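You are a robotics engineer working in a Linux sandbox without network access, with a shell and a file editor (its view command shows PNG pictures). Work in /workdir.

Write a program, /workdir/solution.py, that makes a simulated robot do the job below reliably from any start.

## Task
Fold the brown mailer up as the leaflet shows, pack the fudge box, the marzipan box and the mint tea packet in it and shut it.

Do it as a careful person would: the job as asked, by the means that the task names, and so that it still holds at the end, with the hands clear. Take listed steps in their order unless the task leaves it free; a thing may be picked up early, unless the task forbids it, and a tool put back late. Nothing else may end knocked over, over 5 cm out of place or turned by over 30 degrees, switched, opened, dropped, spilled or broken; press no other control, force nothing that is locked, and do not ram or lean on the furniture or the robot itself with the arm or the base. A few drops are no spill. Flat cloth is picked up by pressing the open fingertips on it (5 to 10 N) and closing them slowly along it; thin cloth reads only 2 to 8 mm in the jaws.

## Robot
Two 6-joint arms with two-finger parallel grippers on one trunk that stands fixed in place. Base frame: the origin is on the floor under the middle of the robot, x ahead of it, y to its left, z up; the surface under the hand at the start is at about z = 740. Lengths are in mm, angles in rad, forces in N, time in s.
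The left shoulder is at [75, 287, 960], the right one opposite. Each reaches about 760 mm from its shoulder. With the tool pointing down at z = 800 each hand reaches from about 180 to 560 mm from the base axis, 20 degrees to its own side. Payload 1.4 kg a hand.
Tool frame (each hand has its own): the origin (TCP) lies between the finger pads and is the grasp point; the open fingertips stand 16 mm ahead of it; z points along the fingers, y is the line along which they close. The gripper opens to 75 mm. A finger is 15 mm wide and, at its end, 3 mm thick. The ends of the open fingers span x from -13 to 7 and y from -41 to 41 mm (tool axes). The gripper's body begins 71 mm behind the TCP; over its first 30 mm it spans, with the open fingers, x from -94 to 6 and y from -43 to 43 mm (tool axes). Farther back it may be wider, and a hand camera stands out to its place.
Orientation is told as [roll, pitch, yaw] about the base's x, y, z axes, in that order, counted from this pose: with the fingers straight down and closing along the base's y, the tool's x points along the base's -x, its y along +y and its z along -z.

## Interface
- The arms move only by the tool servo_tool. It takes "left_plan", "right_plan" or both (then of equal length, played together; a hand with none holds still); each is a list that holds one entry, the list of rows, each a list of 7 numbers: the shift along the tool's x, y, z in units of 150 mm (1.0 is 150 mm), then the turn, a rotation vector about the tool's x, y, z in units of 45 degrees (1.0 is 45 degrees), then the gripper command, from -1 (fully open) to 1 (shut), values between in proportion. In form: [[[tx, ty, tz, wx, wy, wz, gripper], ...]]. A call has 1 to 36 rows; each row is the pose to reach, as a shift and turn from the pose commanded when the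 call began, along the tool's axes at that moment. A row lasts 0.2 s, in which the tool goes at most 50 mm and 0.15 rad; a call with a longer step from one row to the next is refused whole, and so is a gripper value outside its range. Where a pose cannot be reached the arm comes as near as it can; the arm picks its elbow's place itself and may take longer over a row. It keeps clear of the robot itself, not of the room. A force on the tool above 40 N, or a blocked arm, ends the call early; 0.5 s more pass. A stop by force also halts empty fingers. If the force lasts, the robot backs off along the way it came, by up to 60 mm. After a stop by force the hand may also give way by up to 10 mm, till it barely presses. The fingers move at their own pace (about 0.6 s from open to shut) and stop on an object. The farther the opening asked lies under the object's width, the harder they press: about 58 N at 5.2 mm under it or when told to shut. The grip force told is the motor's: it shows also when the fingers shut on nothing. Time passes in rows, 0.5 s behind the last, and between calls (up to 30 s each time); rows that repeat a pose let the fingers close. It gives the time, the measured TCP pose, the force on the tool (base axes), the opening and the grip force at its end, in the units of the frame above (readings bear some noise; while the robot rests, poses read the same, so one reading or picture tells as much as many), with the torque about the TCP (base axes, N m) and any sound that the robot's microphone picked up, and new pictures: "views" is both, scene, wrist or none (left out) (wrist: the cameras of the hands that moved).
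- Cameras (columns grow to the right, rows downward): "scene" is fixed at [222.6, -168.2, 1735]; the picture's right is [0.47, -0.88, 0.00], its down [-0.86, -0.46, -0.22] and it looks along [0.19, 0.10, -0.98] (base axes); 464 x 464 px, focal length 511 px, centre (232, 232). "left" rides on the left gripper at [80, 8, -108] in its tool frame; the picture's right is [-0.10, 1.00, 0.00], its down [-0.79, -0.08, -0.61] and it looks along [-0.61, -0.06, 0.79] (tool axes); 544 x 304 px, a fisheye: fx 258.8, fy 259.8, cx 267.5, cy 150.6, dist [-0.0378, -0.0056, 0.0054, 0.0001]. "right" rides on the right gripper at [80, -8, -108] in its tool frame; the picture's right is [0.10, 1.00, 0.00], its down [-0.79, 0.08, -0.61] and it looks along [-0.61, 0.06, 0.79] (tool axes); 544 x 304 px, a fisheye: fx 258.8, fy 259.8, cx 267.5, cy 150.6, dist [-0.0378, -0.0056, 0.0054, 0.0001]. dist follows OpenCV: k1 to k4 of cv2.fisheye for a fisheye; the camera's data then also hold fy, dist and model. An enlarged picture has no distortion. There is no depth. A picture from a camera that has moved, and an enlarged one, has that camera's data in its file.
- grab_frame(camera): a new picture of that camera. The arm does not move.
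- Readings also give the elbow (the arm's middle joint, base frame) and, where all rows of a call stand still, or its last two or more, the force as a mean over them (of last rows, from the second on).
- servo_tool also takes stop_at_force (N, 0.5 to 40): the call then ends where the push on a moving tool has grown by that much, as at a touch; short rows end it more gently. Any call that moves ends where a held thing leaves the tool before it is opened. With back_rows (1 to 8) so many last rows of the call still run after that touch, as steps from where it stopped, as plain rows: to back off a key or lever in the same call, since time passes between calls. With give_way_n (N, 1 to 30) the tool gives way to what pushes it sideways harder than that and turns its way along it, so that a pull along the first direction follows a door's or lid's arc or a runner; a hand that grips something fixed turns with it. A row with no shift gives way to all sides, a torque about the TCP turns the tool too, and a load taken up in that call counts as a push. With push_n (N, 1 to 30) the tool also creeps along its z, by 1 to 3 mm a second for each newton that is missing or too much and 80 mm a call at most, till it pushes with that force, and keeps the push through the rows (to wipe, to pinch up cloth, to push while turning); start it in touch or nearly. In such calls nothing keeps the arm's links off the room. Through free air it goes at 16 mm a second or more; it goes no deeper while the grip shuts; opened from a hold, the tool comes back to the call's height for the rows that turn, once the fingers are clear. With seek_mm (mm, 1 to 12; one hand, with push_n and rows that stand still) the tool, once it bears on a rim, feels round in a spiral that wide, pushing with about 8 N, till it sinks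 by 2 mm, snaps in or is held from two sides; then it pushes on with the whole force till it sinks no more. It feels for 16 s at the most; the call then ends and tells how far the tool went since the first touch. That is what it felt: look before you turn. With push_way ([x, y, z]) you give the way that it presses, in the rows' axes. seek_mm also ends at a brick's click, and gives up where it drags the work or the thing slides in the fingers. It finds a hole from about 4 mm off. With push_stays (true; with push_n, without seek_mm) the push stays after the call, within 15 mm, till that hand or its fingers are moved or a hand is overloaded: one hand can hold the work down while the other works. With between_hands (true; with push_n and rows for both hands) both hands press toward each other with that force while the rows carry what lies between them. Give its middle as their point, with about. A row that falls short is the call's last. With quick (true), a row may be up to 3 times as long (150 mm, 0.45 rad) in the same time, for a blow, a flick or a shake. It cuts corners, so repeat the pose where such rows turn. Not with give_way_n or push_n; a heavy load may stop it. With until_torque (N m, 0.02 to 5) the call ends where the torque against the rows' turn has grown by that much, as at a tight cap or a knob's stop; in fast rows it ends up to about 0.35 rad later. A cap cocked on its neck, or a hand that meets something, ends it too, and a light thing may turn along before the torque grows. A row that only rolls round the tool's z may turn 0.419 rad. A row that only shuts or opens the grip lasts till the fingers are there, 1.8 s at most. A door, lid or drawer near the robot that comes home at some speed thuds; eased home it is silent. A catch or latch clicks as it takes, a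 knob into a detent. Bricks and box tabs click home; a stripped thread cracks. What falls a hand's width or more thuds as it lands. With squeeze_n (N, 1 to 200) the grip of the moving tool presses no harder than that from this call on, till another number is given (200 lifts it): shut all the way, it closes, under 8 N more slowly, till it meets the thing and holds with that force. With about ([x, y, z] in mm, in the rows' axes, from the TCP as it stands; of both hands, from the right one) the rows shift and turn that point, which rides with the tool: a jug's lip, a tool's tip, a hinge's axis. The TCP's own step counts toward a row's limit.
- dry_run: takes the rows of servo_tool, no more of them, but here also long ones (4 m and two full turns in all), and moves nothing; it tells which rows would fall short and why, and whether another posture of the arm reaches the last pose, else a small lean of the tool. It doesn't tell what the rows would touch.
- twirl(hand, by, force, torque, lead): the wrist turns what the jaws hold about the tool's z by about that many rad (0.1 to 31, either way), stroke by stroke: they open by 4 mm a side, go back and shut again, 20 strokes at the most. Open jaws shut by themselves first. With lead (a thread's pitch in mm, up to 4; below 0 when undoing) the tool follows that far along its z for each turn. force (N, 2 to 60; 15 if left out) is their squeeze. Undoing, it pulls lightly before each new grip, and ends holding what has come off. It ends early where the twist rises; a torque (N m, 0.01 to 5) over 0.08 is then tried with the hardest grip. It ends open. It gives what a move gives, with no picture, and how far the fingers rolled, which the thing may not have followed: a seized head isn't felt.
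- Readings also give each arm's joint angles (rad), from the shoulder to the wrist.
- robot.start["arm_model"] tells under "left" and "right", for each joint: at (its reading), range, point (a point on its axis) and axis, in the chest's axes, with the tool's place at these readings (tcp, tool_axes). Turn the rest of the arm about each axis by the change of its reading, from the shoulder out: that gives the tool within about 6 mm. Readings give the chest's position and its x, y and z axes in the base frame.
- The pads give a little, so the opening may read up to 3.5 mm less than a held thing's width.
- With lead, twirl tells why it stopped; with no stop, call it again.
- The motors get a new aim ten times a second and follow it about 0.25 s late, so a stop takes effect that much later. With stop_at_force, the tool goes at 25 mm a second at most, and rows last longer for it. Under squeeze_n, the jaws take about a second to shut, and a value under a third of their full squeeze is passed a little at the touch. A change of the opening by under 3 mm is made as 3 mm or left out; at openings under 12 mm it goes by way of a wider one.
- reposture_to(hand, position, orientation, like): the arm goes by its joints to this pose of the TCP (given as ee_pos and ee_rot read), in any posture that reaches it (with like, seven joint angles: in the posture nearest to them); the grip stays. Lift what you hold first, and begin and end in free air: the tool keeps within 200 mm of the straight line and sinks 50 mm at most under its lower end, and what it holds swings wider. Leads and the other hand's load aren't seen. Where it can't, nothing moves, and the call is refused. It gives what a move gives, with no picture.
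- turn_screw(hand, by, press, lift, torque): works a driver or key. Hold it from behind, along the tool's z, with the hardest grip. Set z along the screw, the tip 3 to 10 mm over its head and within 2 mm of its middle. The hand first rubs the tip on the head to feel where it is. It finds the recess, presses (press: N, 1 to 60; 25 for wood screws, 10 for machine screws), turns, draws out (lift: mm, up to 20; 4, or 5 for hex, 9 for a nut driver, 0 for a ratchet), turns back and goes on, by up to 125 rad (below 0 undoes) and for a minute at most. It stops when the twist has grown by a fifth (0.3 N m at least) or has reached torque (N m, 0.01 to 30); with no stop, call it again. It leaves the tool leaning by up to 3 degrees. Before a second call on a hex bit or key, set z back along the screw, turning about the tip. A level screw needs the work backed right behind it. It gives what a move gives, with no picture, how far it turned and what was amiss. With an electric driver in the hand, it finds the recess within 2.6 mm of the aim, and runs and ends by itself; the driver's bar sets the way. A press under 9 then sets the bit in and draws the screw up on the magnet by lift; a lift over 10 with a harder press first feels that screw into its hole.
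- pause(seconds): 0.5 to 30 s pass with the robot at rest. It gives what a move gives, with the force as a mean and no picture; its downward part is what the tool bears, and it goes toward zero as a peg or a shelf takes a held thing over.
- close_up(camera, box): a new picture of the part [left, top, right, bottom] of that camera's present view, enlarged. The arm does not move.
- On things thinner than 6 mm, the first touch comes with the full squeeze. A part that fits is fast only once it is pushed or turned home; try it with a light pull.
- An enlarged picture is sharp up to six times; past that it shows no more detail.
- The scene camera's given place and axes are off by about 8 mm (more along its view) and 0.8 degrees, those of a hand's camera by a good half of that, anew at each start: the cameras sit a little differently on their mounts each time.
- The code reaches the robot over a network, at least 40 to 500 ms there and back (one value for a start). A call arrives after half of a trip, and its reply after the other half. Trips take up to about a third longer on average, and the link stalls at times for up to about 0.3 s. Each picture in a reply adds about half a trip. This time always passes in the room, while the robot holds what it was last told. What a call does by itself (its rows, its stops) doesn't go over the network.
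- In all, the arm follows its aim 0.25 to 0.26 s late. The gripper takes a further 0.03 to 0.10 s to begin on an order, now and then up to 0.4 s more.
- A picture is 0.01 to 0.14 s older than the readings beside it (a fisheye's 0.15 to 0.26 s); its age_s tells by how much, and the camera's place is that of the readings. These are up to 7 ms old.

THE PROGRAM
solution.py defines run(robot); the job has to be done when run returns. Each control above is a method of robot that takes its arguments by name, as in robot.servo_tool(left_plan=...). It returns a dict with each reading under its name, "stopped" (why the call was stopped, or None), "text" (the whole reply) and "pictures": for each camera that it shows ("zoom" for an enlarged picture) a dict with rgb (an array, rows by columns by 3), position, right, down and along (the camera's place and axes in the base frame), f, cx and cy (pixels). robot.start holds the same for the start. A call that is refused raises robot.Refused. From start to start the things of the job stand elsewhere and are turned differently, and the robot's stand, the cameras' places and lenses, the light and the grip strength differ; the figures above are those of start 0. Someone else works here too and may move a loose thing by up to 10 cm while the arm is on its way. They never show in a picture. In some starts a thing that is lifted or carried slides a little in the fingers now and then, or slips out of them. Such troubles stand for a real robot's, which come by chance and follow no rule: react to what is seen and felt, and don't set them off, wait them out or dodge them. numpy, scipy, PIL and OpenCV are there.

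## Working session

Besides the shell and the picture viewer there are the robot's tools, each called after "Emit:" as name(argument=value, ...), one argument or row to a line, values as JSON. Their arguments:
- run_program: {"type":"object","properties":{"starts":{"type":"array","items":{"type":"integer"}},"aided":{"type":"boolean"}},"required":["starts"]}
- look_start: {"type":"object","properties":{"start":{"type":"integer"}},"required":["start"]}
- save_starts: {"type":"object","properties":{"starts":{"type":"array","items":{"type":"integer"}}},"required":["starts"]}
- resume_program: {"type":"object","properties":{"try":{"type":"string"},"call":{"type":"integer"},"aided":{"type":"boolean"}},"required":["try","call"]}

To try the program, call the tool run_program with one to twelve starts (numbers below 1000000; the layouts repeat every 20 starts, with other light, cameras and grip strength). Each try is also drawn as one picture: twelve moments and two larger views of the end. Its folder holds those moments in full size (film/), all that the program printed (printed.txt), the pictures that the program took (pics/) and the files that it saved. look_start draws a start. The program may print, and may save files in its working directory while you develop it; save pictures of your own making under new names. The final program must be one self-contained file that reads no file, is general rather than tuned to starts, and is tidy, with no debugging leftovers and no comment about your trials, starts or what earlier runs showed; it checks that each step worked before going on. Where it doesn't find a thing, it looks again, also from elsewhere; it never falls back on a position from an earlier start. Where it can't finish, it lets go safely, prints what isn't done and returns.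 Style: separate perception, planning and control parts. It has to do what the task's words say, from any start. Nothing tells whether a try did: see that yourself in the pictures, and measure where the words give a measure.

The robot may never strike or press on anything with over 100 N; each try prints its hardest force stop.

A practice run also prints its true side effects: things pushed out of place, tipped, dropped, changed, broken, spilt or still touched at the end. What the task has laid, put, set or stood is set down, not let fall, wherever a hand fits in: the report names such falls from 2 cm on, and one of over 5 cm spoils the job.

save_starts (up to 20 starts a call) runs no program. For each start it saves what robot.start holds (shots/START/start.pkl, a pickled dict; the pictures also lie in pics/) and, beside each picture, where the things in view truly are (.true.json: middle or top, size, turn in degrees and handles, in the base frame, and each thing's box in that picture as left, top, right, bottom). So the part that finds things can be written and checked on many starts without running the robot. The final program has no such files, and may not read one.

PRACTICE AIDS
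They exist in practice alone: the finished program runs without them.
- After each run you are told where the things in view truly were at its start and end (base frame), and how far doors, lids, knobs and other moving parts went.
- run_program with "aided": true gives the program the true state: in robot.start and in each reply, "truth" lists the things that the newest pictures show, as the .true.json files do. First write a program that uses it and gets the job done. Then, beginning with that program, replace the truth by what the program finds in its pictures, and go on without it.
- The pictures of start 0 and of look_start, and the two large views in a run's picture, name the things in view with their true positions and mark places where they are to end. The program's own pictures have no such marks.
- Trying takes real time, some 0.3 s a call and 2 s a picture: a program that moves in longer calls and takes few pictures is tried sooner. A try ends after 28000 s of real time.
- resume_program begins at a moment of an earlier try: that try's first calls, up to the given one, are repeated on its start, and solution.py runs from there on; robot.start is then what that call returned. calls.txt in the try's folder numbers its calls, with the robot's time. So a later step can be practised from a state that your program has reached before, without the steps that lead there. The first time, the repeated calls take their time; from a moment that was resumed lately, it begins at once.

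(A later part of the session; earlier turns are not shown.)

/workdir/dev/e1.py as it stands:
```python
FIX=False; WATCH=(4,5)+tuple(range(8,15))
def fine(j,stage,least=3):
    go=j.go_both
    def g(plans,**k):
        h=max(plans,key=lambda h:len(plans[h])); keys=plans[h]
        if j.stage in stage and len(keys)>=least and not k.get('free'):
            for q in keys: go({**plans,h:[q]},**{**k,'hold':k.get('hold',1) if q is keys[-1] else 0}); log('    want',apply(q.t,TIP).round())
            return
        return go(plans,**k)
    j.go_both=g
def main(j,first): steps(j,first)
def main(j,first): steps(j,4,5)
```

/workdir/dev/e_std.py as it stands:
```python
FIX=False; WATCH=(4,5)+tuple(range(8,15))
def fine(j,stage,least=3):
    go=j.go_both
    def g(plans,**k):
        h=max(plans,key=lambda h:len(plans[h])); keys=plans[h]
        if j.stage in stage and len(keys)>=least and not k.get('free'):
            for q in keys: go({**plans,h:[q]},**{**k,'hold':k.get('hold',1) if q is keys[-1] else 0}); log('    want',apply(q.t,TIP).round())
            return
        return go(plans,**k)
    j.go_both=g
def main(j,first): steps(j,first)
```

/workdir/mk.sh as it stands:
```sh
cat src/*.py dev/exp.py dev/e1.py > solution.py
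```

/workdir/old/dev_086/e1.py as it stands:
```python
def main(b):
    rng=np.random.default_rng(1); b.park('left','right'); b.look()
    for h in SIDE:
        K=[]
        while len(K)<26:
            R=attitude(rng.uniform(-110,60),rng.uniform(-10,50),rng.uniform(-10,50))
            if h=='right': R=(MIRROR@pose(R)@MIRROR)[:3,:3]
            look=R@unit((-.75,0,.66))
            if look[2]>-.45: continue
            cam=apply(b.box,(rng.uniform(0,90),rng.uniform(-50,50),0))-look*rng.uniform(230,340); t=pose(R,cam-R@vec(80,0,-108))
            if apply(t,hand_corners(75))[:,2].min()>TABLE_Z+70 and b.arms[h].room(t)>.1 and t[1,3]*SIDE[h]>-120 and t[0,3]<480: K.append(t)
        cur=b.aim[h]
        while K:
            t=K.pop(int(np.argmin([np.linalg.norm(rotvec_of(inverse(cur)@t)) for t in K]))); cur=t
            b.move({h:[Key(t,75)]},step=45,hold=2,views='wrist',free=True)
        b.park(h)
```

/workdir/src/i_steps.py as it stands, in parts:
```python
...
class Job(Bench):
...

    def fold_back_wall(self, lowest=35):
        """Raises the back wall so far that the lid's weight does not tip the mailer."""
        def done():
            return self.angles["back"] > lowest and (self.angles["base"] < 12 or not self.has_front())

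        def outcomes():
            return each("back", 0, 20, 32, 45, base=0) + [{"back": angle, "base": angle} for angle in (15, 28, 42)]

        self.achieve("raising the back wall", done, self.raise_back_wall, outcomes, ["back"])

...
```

```bash
cd /workdir && cat src/a_geometry.py src/b_mailer.py src/c_arm.py
```

```text
"""Fold the brown mailer, pack three things in it and shut it.

Lengths are in mm, forces in N and angles in degrees unless a name says otherwise.
A pose is a 4 x 4 matrix.
"""
import re

import cv2
import numpy as np
from scipy import ndimage
from scipy.spatial.transform import Rotation

# ---------------------------------------------------------------- geometry

X, Y, UP = np.eye(3)
TABLE_Z = 740.0
FINGERS_DOWN = np.diag([-1.0, 1.0, -1.0])
SIDE = {"left": 1, "right": -1}
OTHER = {"left": "right", "right": "left"}


def vec(*values):
    return np.array(values, float)


def unit(v):
    return np.asarray(v, float) / np.linalg.norm(v)


def sin(deg):
    return np.sin(np.radians(deg))


def cos(deg):
    return np.cos(np.radians(deg))


def wrap(deg, period=360.0):
    return (deg + period / 2) % period - period / 2


def rotation(rotvec):
    return cv2.Rodrigues(np.asarray(rotvec, float))[0]


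def rotvec_of(matrix):
    return Rotation.from_matrix(matrix[:3, :3]).as_rotvec()


def pose(matrix=np.eye(3), position=(0, 0, 0)):
    out = np.eye(4)
    out[:3, :3] = matrix
    out[:3, 3] = position
    return out


def shift(*offset):
    return pose(position=np.ravel(offset))


def turn(axis, deg, through=(0, 0, 0)):
    """The motion that turns about a line."""
    matrix = rotation(unit(axis) * np.radians(deg))
    return pose(matrix, through - matrix @ through)


def inverse(t):
    return pose(t[:3, :3].T, -t[:3, :3].T @ t[:3, 3])


def apply(t, points):
    return np.asarray(points, float) @ t[:3, :3].T + t[:3, 3]


def blend(a, b, part):
    matrix = a[:3, :3] @ rotation(part * rotvec_of(a[:3, :3].T @ b[:3, :3]))
    return pose(matrix, a[:3, 3] + part * (b[:3, 3] - a[:3, 3]))


def distance(a, b):
    return np.linalg.norm(a[:3, 3] - b[:3, 3])


def on_table(x, y, yaw):
    return shift(x, y, TABLE_Z) @ turn(UP, yaw)


def yaw_of(t):
    return np.degrees(np.arctan2(t[1, 0] - t[0, 1], t[0, 0] + t[1, 1]))


def tool_pose(point, along, closing, tool_point=(0, 0, 16)):
    """The tool pose that puts tool_point at point, with the fingers pointing along a direction."""
    z = unit(along)
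    y = unit(closing - z * np.dot(closing, z))
    matrix = np.column_stack([np.cross(y, z), y, z])
    return pose(matrix, point - matrix @ tool_point)


# ---------------------------------------------------------------- the mailer's build
# Mailer axes: u towards the lid, v to the left, z up from the table. Panels are given as they lie flat.

CARD = 3.0
BASE_U, BASE_V = 59.0, 93.2
EAR_V, WING_V = 89.8, 82.4
WALL_TOP_V, INNER_V, SIDE_EDGE_V = 156.2, 163.1, 223.0
FRONT_EDGE_U, LID_U, FLAP_U, FLAP_EDGE_U = -121.0, 122.0, 235.0, 290.5


class Panel:
    """A flat piece of the blank, hinged to its parent along a crease. The base tips about its back edge."""

    def __init__(self, parent, crease, outward, outline):
        self.parent = parent
        self.crease = vec(*crease, CARD / 2)
        self.outward = vec(*outward, 0)
        self.axis = np.cross(self.outward, UP)
        self.outline = np.array(outline, float)
        if cv2.contourArea(self.outline.astype(np.float32), True) < 0:
            self.outline = self.outline[::-1]


def both_halves(half):
    return half + [(u, -v) for u, v in reversed(half)]


def build_panels():
    notch = [(FRONT_EDGE_U + 10.5 * sin(a), 10.5 * cos(a)) for a in (0, 36, 72)]
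    panels = {
        "base": Panel(None, (BASE_U, 0), (-1, 0), both_halves([(-BASE_U, BASE_V), (BASE_U, BASE_V)])),
        "front": Panel("base", (-BASE_U, 0), (-1, 0), both_halves([(-BASE_U, EAR_V), (FRONT_EDGE_U, EAR_V)] + notch)),
        "back": Panel("base", (BASE_U, 0), (1, 0), both_halves([(BASE_U, EAR_V), (LID_U, EAR_V)])),
        "lid": Panel("back", (LID_U, 0), (1, 0), both_halves([(LID_U, WING_V), (FLAP_U, WING_V)])),
        "flap": Panel("lid", (FLAP_U, 0), (1, 0), both_halves([(FLAP_U, 76.5), (268, 76), (277, 74.5), (284, 70),
                                                               (288.5, 63), (FLAP_EDGE_U, 55)])),
    }
    ear = [(61.5, EAR_V), (61.5, 140), (65.5, 143.8), (102.5, 143.8), (117, 120), (119.5, EAR_V)]
    wing = [(124.5, WING_V), (126.5, 91), (131.5, 100), (140, 111), (151, 121), (174, 134.8), (210.5, 134.8),
            (228.5, WING_V)]
    outer = [(-59.7, BASE_V), (-59.7, WALL_TOP_V), (59.7, WALL_TOP_V), (59.7, BASE_V)]
    top = [(-56, WALL_TOP_V), (-56, INNER_V), (56, INNER_V), (56, WALL_TOP_V)]
    edge = [(20, SIDE_EDGE_V), (22, SIDE_EDGE_V + 2.3), (40, SIDE_EDGE_V + 2.3), (42, SIDE_EDGE_V), (52.5, SIDE_EDGE_V),
            (55.7, INNER_V)]
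    inner = [(-u, v) for u, v in reversed(edge)] + edge
    for side, s in SIDE.items():
        for name, parent, crease_u, crease_v, outline in (
                ("front ear", "front", -90, EAR_V, [(-u, v) for u, v in ear]),
                ("back ear", "back", 90, EAR_V, ear),
                ("wing", "lid", 180, WING_V, wing),
                ("outer", "base", 0, BASE_V, outer),
                ("top", f"{side} outer", 0, WALL_TOP_V, top),
                ("inner", f"{side} top", 0, INNER_V, inner)):
            panels[f"{side} {name}"] = Panel(parent, (crease_u, s * crease_v), (0, s), [(u, s * v) for u, v in outline])
    return panels


PANELS = build_panels()
NAMES = list(PANELS)
ITEMS = {"fudge box": vec(82, 42, 18), "marzipan box": vec(78, 36, 18), "mint tea packet": vec(74, 44, 18)}


def folded(name, angles):
    """The motion that takes a panel from flat to its place at these crease angles, in the mailer's axes."""
    t = np.eye(4)
    while name:
        panel = PANELS[name]
        t = turn(panel.axis, angles.get(name, 0.0), panel.crease) @ t
        name = panel.parent
    return t


# ---------------------------------------------------------------- the robot's build

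JOINTS = [0, 1, 3, 4, 5, 6]
STIFFNESS = vec(320, 320, 320, 15, 15, 10)
TRUNK_FRONT, TRUNK_TOP, SHOULDER_RADIUS = 146.0, 868.0, 44.0
REACH_MARGIN = 0.015
TIP = vec(0, 0, 16)
HAND_BALLS = np.array([(x, s * y, z, radius) for s in (1, -1) for x, y, z, radius in
                       ((-10, 42, -15, 32), (-40, 20, -85, 66), (100, 28, -108, 12), (100, 28, -142, 12))], float)
HAND_BLOCKS = np.array([((-30, -45, -17), (6, 45, 16)), ((-55, -52, -38), (6, 52, -17)), ((-100, -56, -200), (20, 56, -38)),
                        ((0, -28, -142), (100, 28, -108))], float)


class Arm:
    """Kinematics of one arm."""

    def __init__(self, start, hand):
        model = start["arm_model"][hand]
        chest = vec(*start["chest position"])
        self.at = np.array(model["at"], float)[JOINTS]
        self.range = np.array(model["range"], float)[JOINTS]
        self.points = np.array(model["point"], float)[JOINTS] + chest
        self.axes = np.array([unit(model["axis"][j]) for j in JOINTS])
        self.tool = pose(Rotation.from_matrix(np.array(model["tool_axes"], float).T).as_matrix(), model["tcp"] + chest)
        self.home = vec(0, 0, 1, 1, 1, 0) * np.pi / 2
        self.home_tool, points, axes = self.forward(self.home)
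        self.signs = np.sign([axes[0, 2], axes[4, 0], axes[5, 2]])
        self.shoulder = points[0]
        wrist = vec(points[5, 0], points[5, 1], points[4, 2])
        self.wrist_in_tool = apply(inverse(self.home_tool), wrist)
        links = np.diff(np.vstack([points[:4], wrist]), axis=0)
        self.links = links[:, 0] + 1j * links[:, 2]

    def forward(self, q):
        """The tool's pose, and each joint's point and axis."""
        t, points, axes = np.eye(4), [], []
        for point, axis, angle in zip(self.points, self.axes, q - self.at):
            points.append(apply(t, point))
            axes.append(t[:3, :3] @ axis)
            t = t @ turn(axis, np.degrees(angle), point)
        return t @ self.tool, np.array(points), np.array(axes)

    def solve(self, t):
        """The joint angles for a pose, and their least distance (rad) to a limit: below 0 out of reach."""
        wrist = apply(t, self.wrist_in_tool) - self.shoulder
        azimuth = np.arctan2(wrist[1], wrist[0])
        m = rotation(-azimuth * UP) @ t[:3, :3] @ self.home_tool[:3, :3].T
        pitch = np.arctan2(m[0, 2], m[2, 2])
        swing, roll = -np.arcsin(np.clip(m[1, 2], -1, 1)), np.arctan2(m[1, 0], m[1, 1])
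        base, upper, fore, last = self.links
        goal = np.hypot(wrist[0], wrist[1]) + 1j * wrist[2] - base - last * np.exp(-1j * pitch)
        bend = (abs(goal) ** 2 - abs(upper) ** 2 - abs(fore) ** 2) / (2 * abs(upper * fore))
        elbow = np.arccos(np.clip(bend, -1, 1)) + np.angle(fore / upper)
        lift = np.angle((upper + fore * np.exp(-1j * elbow)) / goal)
        q = self.home + vec(self.signs[0] * azimuth, lift, elbow, pitch - lift - elbow,
                            self.signs[1] * swing, self.signs[2] * roll)
        return q, min((q - self.range[:, 0]).min(), (self.range[:, 1] - q).min(), 0.55 * (0.992 - bend))

    def room(self, t):
        """How far (rad) a pose stays from the joints' limits and from the trunk; below 0 it is out of reach."""
        q, margin = self.solve(t)
        joints = self.forward(q)[1]
        points = np.vstack([apply(t, HAND_BALLS[:, :3]), joints[3:5]])
        radii = np.r_[HAND_BALLS[:, 3], 59, 49]
        beyond = points[:, ::2] - (TRUNK_FRONT, TRUNK_TOP)
        gaps = np.hypot(*np.maximum(beyond, 0).T) + np.minimum(beyond.max(1), 0) - radii
        to_shoulder = np.linalg.norm(points - joints[1], axis=1) - radii - SHOULDER_RADIUS
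        return min(margin, gaps.min() / 200, to_shoulder.min() / 200)

    def eased(self, t, command=lambda t: t, margin=REACH_MARGIN):
        """The command for a pose, which is leant about the fingertips as little as the reach demands."""
        if self.room(command(t)) > margin:
            return command(t)
        tip = apply(t, TIP)
        for deg in range(3, 40, 3):
            best = max((command(turn(vec(cos(way), sin(way), 0), deg, tip) @ t) for way in range(0, 360, 45)), key=self.room)
            if self.room(best) > margin:
                return best
        return command(t)

    def loaded(self, t, force, at, moment):
        """The pose to command so that the soft joints, held at t, exert a force and a moment (N m)."""
        q, _ = self.solve(t)
        here, points, axes = self.forward(q)
        torque = np.cross(axes, at - points) @ force / 1000 + axes @ moment
        return self.forward(q + torque / STIFFNESS)[0] @ inverse(here) @ t


def hand_gap(t, points):
    """How near the hand, at a pose of its tool, comes to some points."""
    local = apply(inverse(t), points)[:, None]
    return np.linalg.norm(local - np.clip(local, HAND_BLOCKS[:, 0], HAND_BLOCKS[:, 1]), axis=2).min(initial=100)
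```

```bash
cd /workdir && ./lg 131 170 4-5 | head -90; cat tmp/r5.py
```

```text
--- 131_start12
resume 0.5 124_start12/st stage 3
== 4 raise the back wall
70 L[-2 36 66] F[0 0 3] w60 M[329 78]-1
 glance sh0.97/61 [0 1 0] d[-2 1]-0.0
71 L[-5 39 8] F[-2 2 12] w60
72 L[-8 40 6] F[-2 2 26] w60
73 L[-7 40 7] F[0 1 21] w60
74 R[89 -91 84] F[-9 -7 0] w30
 glance sh0.97/60 [-1 -2 0] d[-2 3]0.2
75 R[76 -92 31] F[5 3 0] w30
76 R[76 -91 31] F[-6 -4 0] w2 Rbe=89
77 R[42 -92 30] F[2 0 14] w2 back=53
78 R[42 -92 30] F[3 -1 14] w2
79 R[61 -93 35] F[-5 -5 5] w2 back=28
80 R[40 -94 96] F[0 -1 -2] w34 back=24
81 L[0 46 56] F[0 0 -4] w60
82 L[-39 209 175] F[-4 -1 -1] w75 R[-33 -212 173] F[-1 0 -3] w75
S@82 n2 sh0.93 back=23~0.6 d[-3 1]-0.0
83 L[-1 36 65] F[-1 1 2] w60
 glance sh0.88/65 [1 1 0] d[-4 0]0.0
84 L[-6 39 8] F[-3 3 10] w60
85 L[-8 41 6] F[-3 3 27] w60
86 L[-7 41 7] F[-3 3 22] w60
87 R[66 -92 91] F[1 0 2] w30
 glance sh0.93/56 [-3 -3 0] d[-1 3]0.0
88 R[58 -91 41] F[0 -1 2] w30
89 R[58 -91 40] F[-6 -6 2] w2
EASED r -0.04 raise_back_wall 1719
90 R[30 -92 26] F[-5 -2 25] w2 Rbe=91 back=69
91 R[30 -92 26] F[-4 -4 26] w2
92 R[47 -92 37] F[-4 -4 8] w2 back=43
93 R[35 -93 101] F[1 1 -3] w34 back=32
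94 L[1 45 54] F[0 -1 -4] w60
95 L[-39 209 175] F[0 0 0] w75 R[-32 -212 173] F[2 2 0] w75
S@95 n2 sh0.94 back=32~1.0 d[-3 2]-0.0
96 L[-1 37 66] F[0 0 3] w60
 glance sh0.89/69 [-1 2 0] d[-2 0]-0.2
97 L[-6 39 8] F[0 3 11] w60
98 L[-8 41 6] F[-3 2 26] w60
99 L[-8 40 7] F[0 1 23] w60
100 R[59 -92 92] F[0 -1 2] w30
 glance sh0.96/54 [0 -3 0] d[-2 3]0.1
101 R[50 -92 38] F[1 1 2] w30
102 R[51 -91 38] F[-8 -5 2] w2 Rbe=89
EASED r -0.06 raise_back_wall 1719
103 R[27 -94 18] F[-7 -4 26] w2 back=74
104 R[27 -94 18] F[-6 -4 26] w2
105 R[42 -92 33] F[-5 -5 7] w2 back=48
106 R[36 -94 97] F[1 1 -3] w34 back=35
107 L[0 46 56] F[0 0 -4] w60
108 L[-38 209 175] F[-1 0 1] w75 R[-31 -211 174] F[4 3 0] w75
S@108 n2 sh0.95 back=35~1.0 d[-2 2]0.0
== 5 raise the front wall
109 L[122 39 81] F[-2 1 2] w0
 glance sh0.90/57 [-1 -1 0] d[-1 2]0.5
110 L[158 41 13] F[-6 3 2] w0 M[341 78]-1 t36
111 L[162 39 139] F[0 0 -4] w0
112 L[-38 211 172] F[2 -1 -1] w75 R[-35 -211 174] F[4 3 0] w75
S@112 n2 sh0.90 front=-0~1.1 base=36~0.5
113 L[-84 50 126] F[-1 0 2] w60
 glance sh0.83/47 [-1 0 0]
114 L[-63 37 89] F[1 1 3] w60
115 L[-58 34 92] F[0 0 1] w2 M[341 77]0 t30 front=31
116 L[-51 33 38] F[-1 0 12] w2 M[308 78]2 front=100
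117 L[-33 31 23] F[1 0 9] w2 Lfe=-15 M[303 76]2 Rfe=-15 back=23 front=144
118 L[-52 37 33] F[5 1 2] w2 Lfe=-2 M[290 80]0 Rfe=-2 back=29 front=123
119 L[-76 39 37] F[-1 2 22] w2 M[348 80]-1 back=31 front=91
120 L[-74 62 101] F[0 -1 -4] w34 front=83
121 L[-38 209 173] F[-5 0 -2] w75 R[-41 -212 175] F[-4 -1 -1] w75
S@121 n2 sh0.87 front=86~2.0 base=3~1.2 d[-3 1]0.3
END stage 5 cpu 9 calls 52 {'Rin': 0, 'Rtop': 0, 'Rout': 0, 'Rbe': 89, 'Rfe': -2, 'Lout': 0, 'Lfe': -2, 'front': 83, 'Ltop': 0, 'Lbe': 89, 'back': 31, 'Lin': 0, 'Lwing':
import sys; sys.path.insert(0,'/workdir/dev')
from lib import *
A=ARMS['right']; print(np.degrees(A.range).round().T)
for x,y in ((329,78),(345,68),(360,78),(345,20),(345,120)):
  fr=on_table(x,y,0); ang={'back':0,BACK_EAR:89}; spin=10.5
  grip=carried(ear_grip(ang,83,spin).t,BACK_EAR,ang)
  for a,pull,lean in [(44, 13, 35), (54, 12, 34), (64, 9, 32), (82, 2, 30)]:
    k=back_wall_key(grip,a,20,pull,spin+lean).on_side('right').moved(fr); c=A.loaded(k.t,k.force,k.at,k.moment)
    q,m=A.solve(c); print(x,y,a,np.degrees(A.solve(k.t)[0]).round(),np.degrees(q).round(),'%.2f %.2f %.2f'%(A.room(k.t),m,A.room(c)),(apply(c,TIP)-apply(k.t,TIP)).round(),'lean %.0f'%np.degrees(np.arcsin(c[0,2])))
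```

```bash
cd /workdir && cp dev/e_std.py dev/e1.py && sh mk.sh
```

```text
(no output)
```

Emit:
resume_program(
  try="131_start12",
  call=121,
  aided=true,
)

```text
start 12: the program ran to its end; ended at 797 s after 173 calls; force stops 0; side effects: none; picture: runs/132_start12/film.png
truly, at the start (base frame, mm): brown mailer middle [315.0, 97.0, 741.0], turned -89.0 degrees; fudge box middle [535.0, 305.0, 749.0], turned -120.0 degrees; brown mailer inside top [319.0, 97.0, 743.0], turned -89.0 degrees; marzipan box middle [308.0, -214.0, 749.0], turned 102.0 degrees; mint tea packet middle [496.0, -128.0, 749.0], turned -164.0 degrees; brown mailer right inner wall middle [319.0, -97.0, 741.0], turned to 0.0 degrees (shut 90.0, open 0.0); brown mailer right wall top middle [318.0, -63.0, 741.0], turned to 0.0 degrees (shut 90.0, open 0.0); brown mailer right outer wall middle [318.0, -28.0, 741.0], turned to -0.0 degrees (shut 90.0, open 0.0); brown mailer right back ear middle [407.0, -18.0, 741.0], turned to 0.0 degrees (shut 90.0, open 0.0); brown mailer right front ear middle [228.0, -21.0, 741.0], turned to -0.0 degrees (shut 90.0, open 0.0); brown mailer left outer wall middle [313.0, 222.0, 741.0], turned to -0.0 degrees (shut 90.0, open 0.0); brown mailer left front ear middle [224.0, 211.0, 741.0], turned to -0.0 degrees (shut 90.0, open 0.0); brown mailer front wall middle [225.0, 95.0, 741.0], turned to 0.0 degrees (shut 90.0, open 0.0); brown mailer left wall top middle [313.0, 257.0, 741.0], turned to 0.0 degrees (shut 90.0, open 0.0); brown mailer left back ear middle [402.0, 215.0, 741.0], turned to 0.0 degrees (shut 90.0, open 0.0); brown mailer back wall middle [406.0, 98.0, 741.0], turned to -0.0 degrees (shut 90.0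, open 0.0)
truly, at the end (base frame, mm): brown mailer right wall top middle [349.0, -63.0, 805.0], turned to 80.9 degrees (shut 90.0, open 0.0); brown mailer left wall top middle [345.0, 117.0, 805.0], turned to 80.4 degrees (shut 90.0, open 0.0); brown mailer right outer wall middle [349.0, -66.0, 773.0], turned to 89.6 degrees (shut 90.0, open 0.0); brown mailer right inner wall middle [349.0, -59.0, 775.0], turned to 98.4 degrees (shut 90.0, open 0.0); brown mailer left outer wall middle [345.0, 121.0, 773.0], turned to 89.6 degrees (shut 90.0, open 0.0); brown mailer right lid wing middle [350.0, -52.0, 779.0], turned to 97.4 degrees (shut 90.0, open 0.0); brown mailer left inner wall middle [345.0, 114.0, 775.0], turned to 98.8 degrees (shut 90.0, open 0.0); brown mailer left lid wing middle [346.0, 106.0, 779.0], turned to 97.0 degrees (shut 90.0, open 0.0); long slat middle [411.0, -303.0, 770.0], turned -180.0 degrees; short slat middle [411.0, -343.0, 770.0], turned -180.0 degrees; brown mailer lid middle [348.0, 27.0, 802.0], turned to 91.5 degrees (shut 90.0, open 0.0); brown mailer front wall middle [288.0, 26.0, 773.0], turned to 89.3 degrees (shut 90.0, open 0.0); long slat middle [411.0, -383.0, 770.0], turned -180.0 degrees; slat stand middle [411.0, -363.0, 752.0], turned -90.0 degrees; brown mailer back wall middle [406.0, 29.0, 773.0], turned to 90.8 degrees (shut 90.0, open 0.0); short slat middle [411.0, -423.0, 770.0], turned -180.0 degrees
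truly, parts that move: brown mailer right inner wall turns from 90 (shut) to 0 (open) degrees: 0 at the start, 0 to 107.5 on the way, 98.4 at the end; brown mailer right wall top turns from 90 (shut) to 0 (open) degrees: 0 at the start, 0 to 98.8 on the way, 80.9 at the end; brown mailer right outer wall turns from 90 (shut) to 0 (open) degrees: -0 at the start, -0 to 90.4 on the way, 89.6 at the end; brown mailer right back ear turns from 90 (shut) to 0 (open) degrees: 0 at the start, 0 to 91.2 on the way, 89.5 at the end; brown mailer right front ear turns from 90 (shut) to 0 (open) degrees: -0 at the start, -15.1 to 143.4 on the way, 89.5 at the end; brown mailer left outer wall turns from 90 (shut) to 0 (open) degrees: -0 at the start, -0 to 90.4 on the way, 89.6 at the end; brown mailer left front ear turns from 90 (shut) to 0 (open) degrees: -0 at the start, -15.1 to 149.4 on the way, 89.5 at the end; brown mailer front wall turns from 90 (shut) to 0 (open) degrees: 0 at the start, 0 to 143.5 on the way, 89.3 at the end
```

```bash
cd /workdir && ./sm 132; ./lg 132 150 14-14
```

```text
--- 132_start12 [5] [6] @136n4 Lfe=87 [7] @151n4 Rfe=83 [8] @177 Lout=92 [9] @197 Rout=92 [10] @208 packed? fudg [27 71.3] (array([-7., 48., 12]), '0', 0) @221 packed? mint [-70.8 -25.9] (array([-4., -49., 12]), '0', 0) @234 packed? marz [-16.7 22.2] (array([-3., 3., 12]), '1', 0) [11] @250sh0.85 flap=56 lid=4 [12] @265n6sh0.61 Rwing=100 [13] @280n6sh0.65 Lwing=101 Lwing:101/97 lid:2/-2 [14] shut? False 2.1~0.5 sh0.65 -1.5 @292 lid=87 Lwing:101/97 lid:87/92 flap:100/88 shut? True 89.4~1.0 sh0.89 91.5 
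END stage 14 cpu 40 calls 173 {'Rin': 98
--- 132_start12
resume 0.7 131_start12/st stage 5
== 14 shut the lid
shut? False 2.1~0.5 sh0.65 -1.5
281 L[74 5 197] F[-10 4 -4] w54
 glance sh0.61/21 [0 0 0] d[1 0]-0.3 Lwing:101/97 lid:2/-2
282 L[-29 7 126] F[4 -1 3] w54 flap=79 lid=47
283 R[74 9 51] F[0 -2 3] w0 M[364 26]0
284 R[65 8 45] F[8 2 -3] w0
285 L[-19 6 109] F[-3 -1 3] w43 R[62 9 46] F[7 2 -1] w0 M[366 24]1 flap=116 lid=55
286 L[-45 5 78] F[-1 1 4] w75 R[63 8 47] F[-3 -1 0] w0 M[351 27]1 flap=100 lid=76
287 R[91 9 114] F[0 1 -3] w0 M[348 27]1 flap=98 lid=80
288 R[-38 -209 171] F[5 1 -1] w75 M[347 28]1
289 L[-52 6 70] F[-5 6 22] w74 flap=88 lid=92
290 L[-57 9 66] F[-1 4 23] w74
291 L[-48 2 130] F[-1 1 -3] w75 M[347 27]1
292 L[-40 209 174] F[-4 0 -1] w75 R[-38 -209 171] F[2 1 -1] w75
S@292 n2 sh0.88 lid=87~0.8 d[0 2]0.4 Lwing:101/97 lid:87/92 flap:100/88
293 L[-32 136 81] F[-2 0 1] w75
294 L[-34 210 173] F[-2 0 0] w75
shut? True 89.4~1.0 sh0.89 91.5
END stage 14 cpu 40 calls 173 {'Rin': 98, 'Rtop': 81, 'Rout': 90, 'Rbe': 90, 'Rfe': 90, 'Lout': 90, 'Lfe': 90, 'front': 89, 'Ltop': 80, 'Lbe': 90, 'ba
```

```bash
cd /workdir && sed -i 's/def fold_back_wall(self, lowest=35)/def fold_back_wall(self, lowest=33)/' src/i_steps.py && sed -i '1s/.*/FIX=False; WATCH=()/' dev/e1.py && sh mk.sh && head -2 dev/e1.py
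```

```text
FIX=False; WATCH=()
def fine(j,stage,least=3):
```

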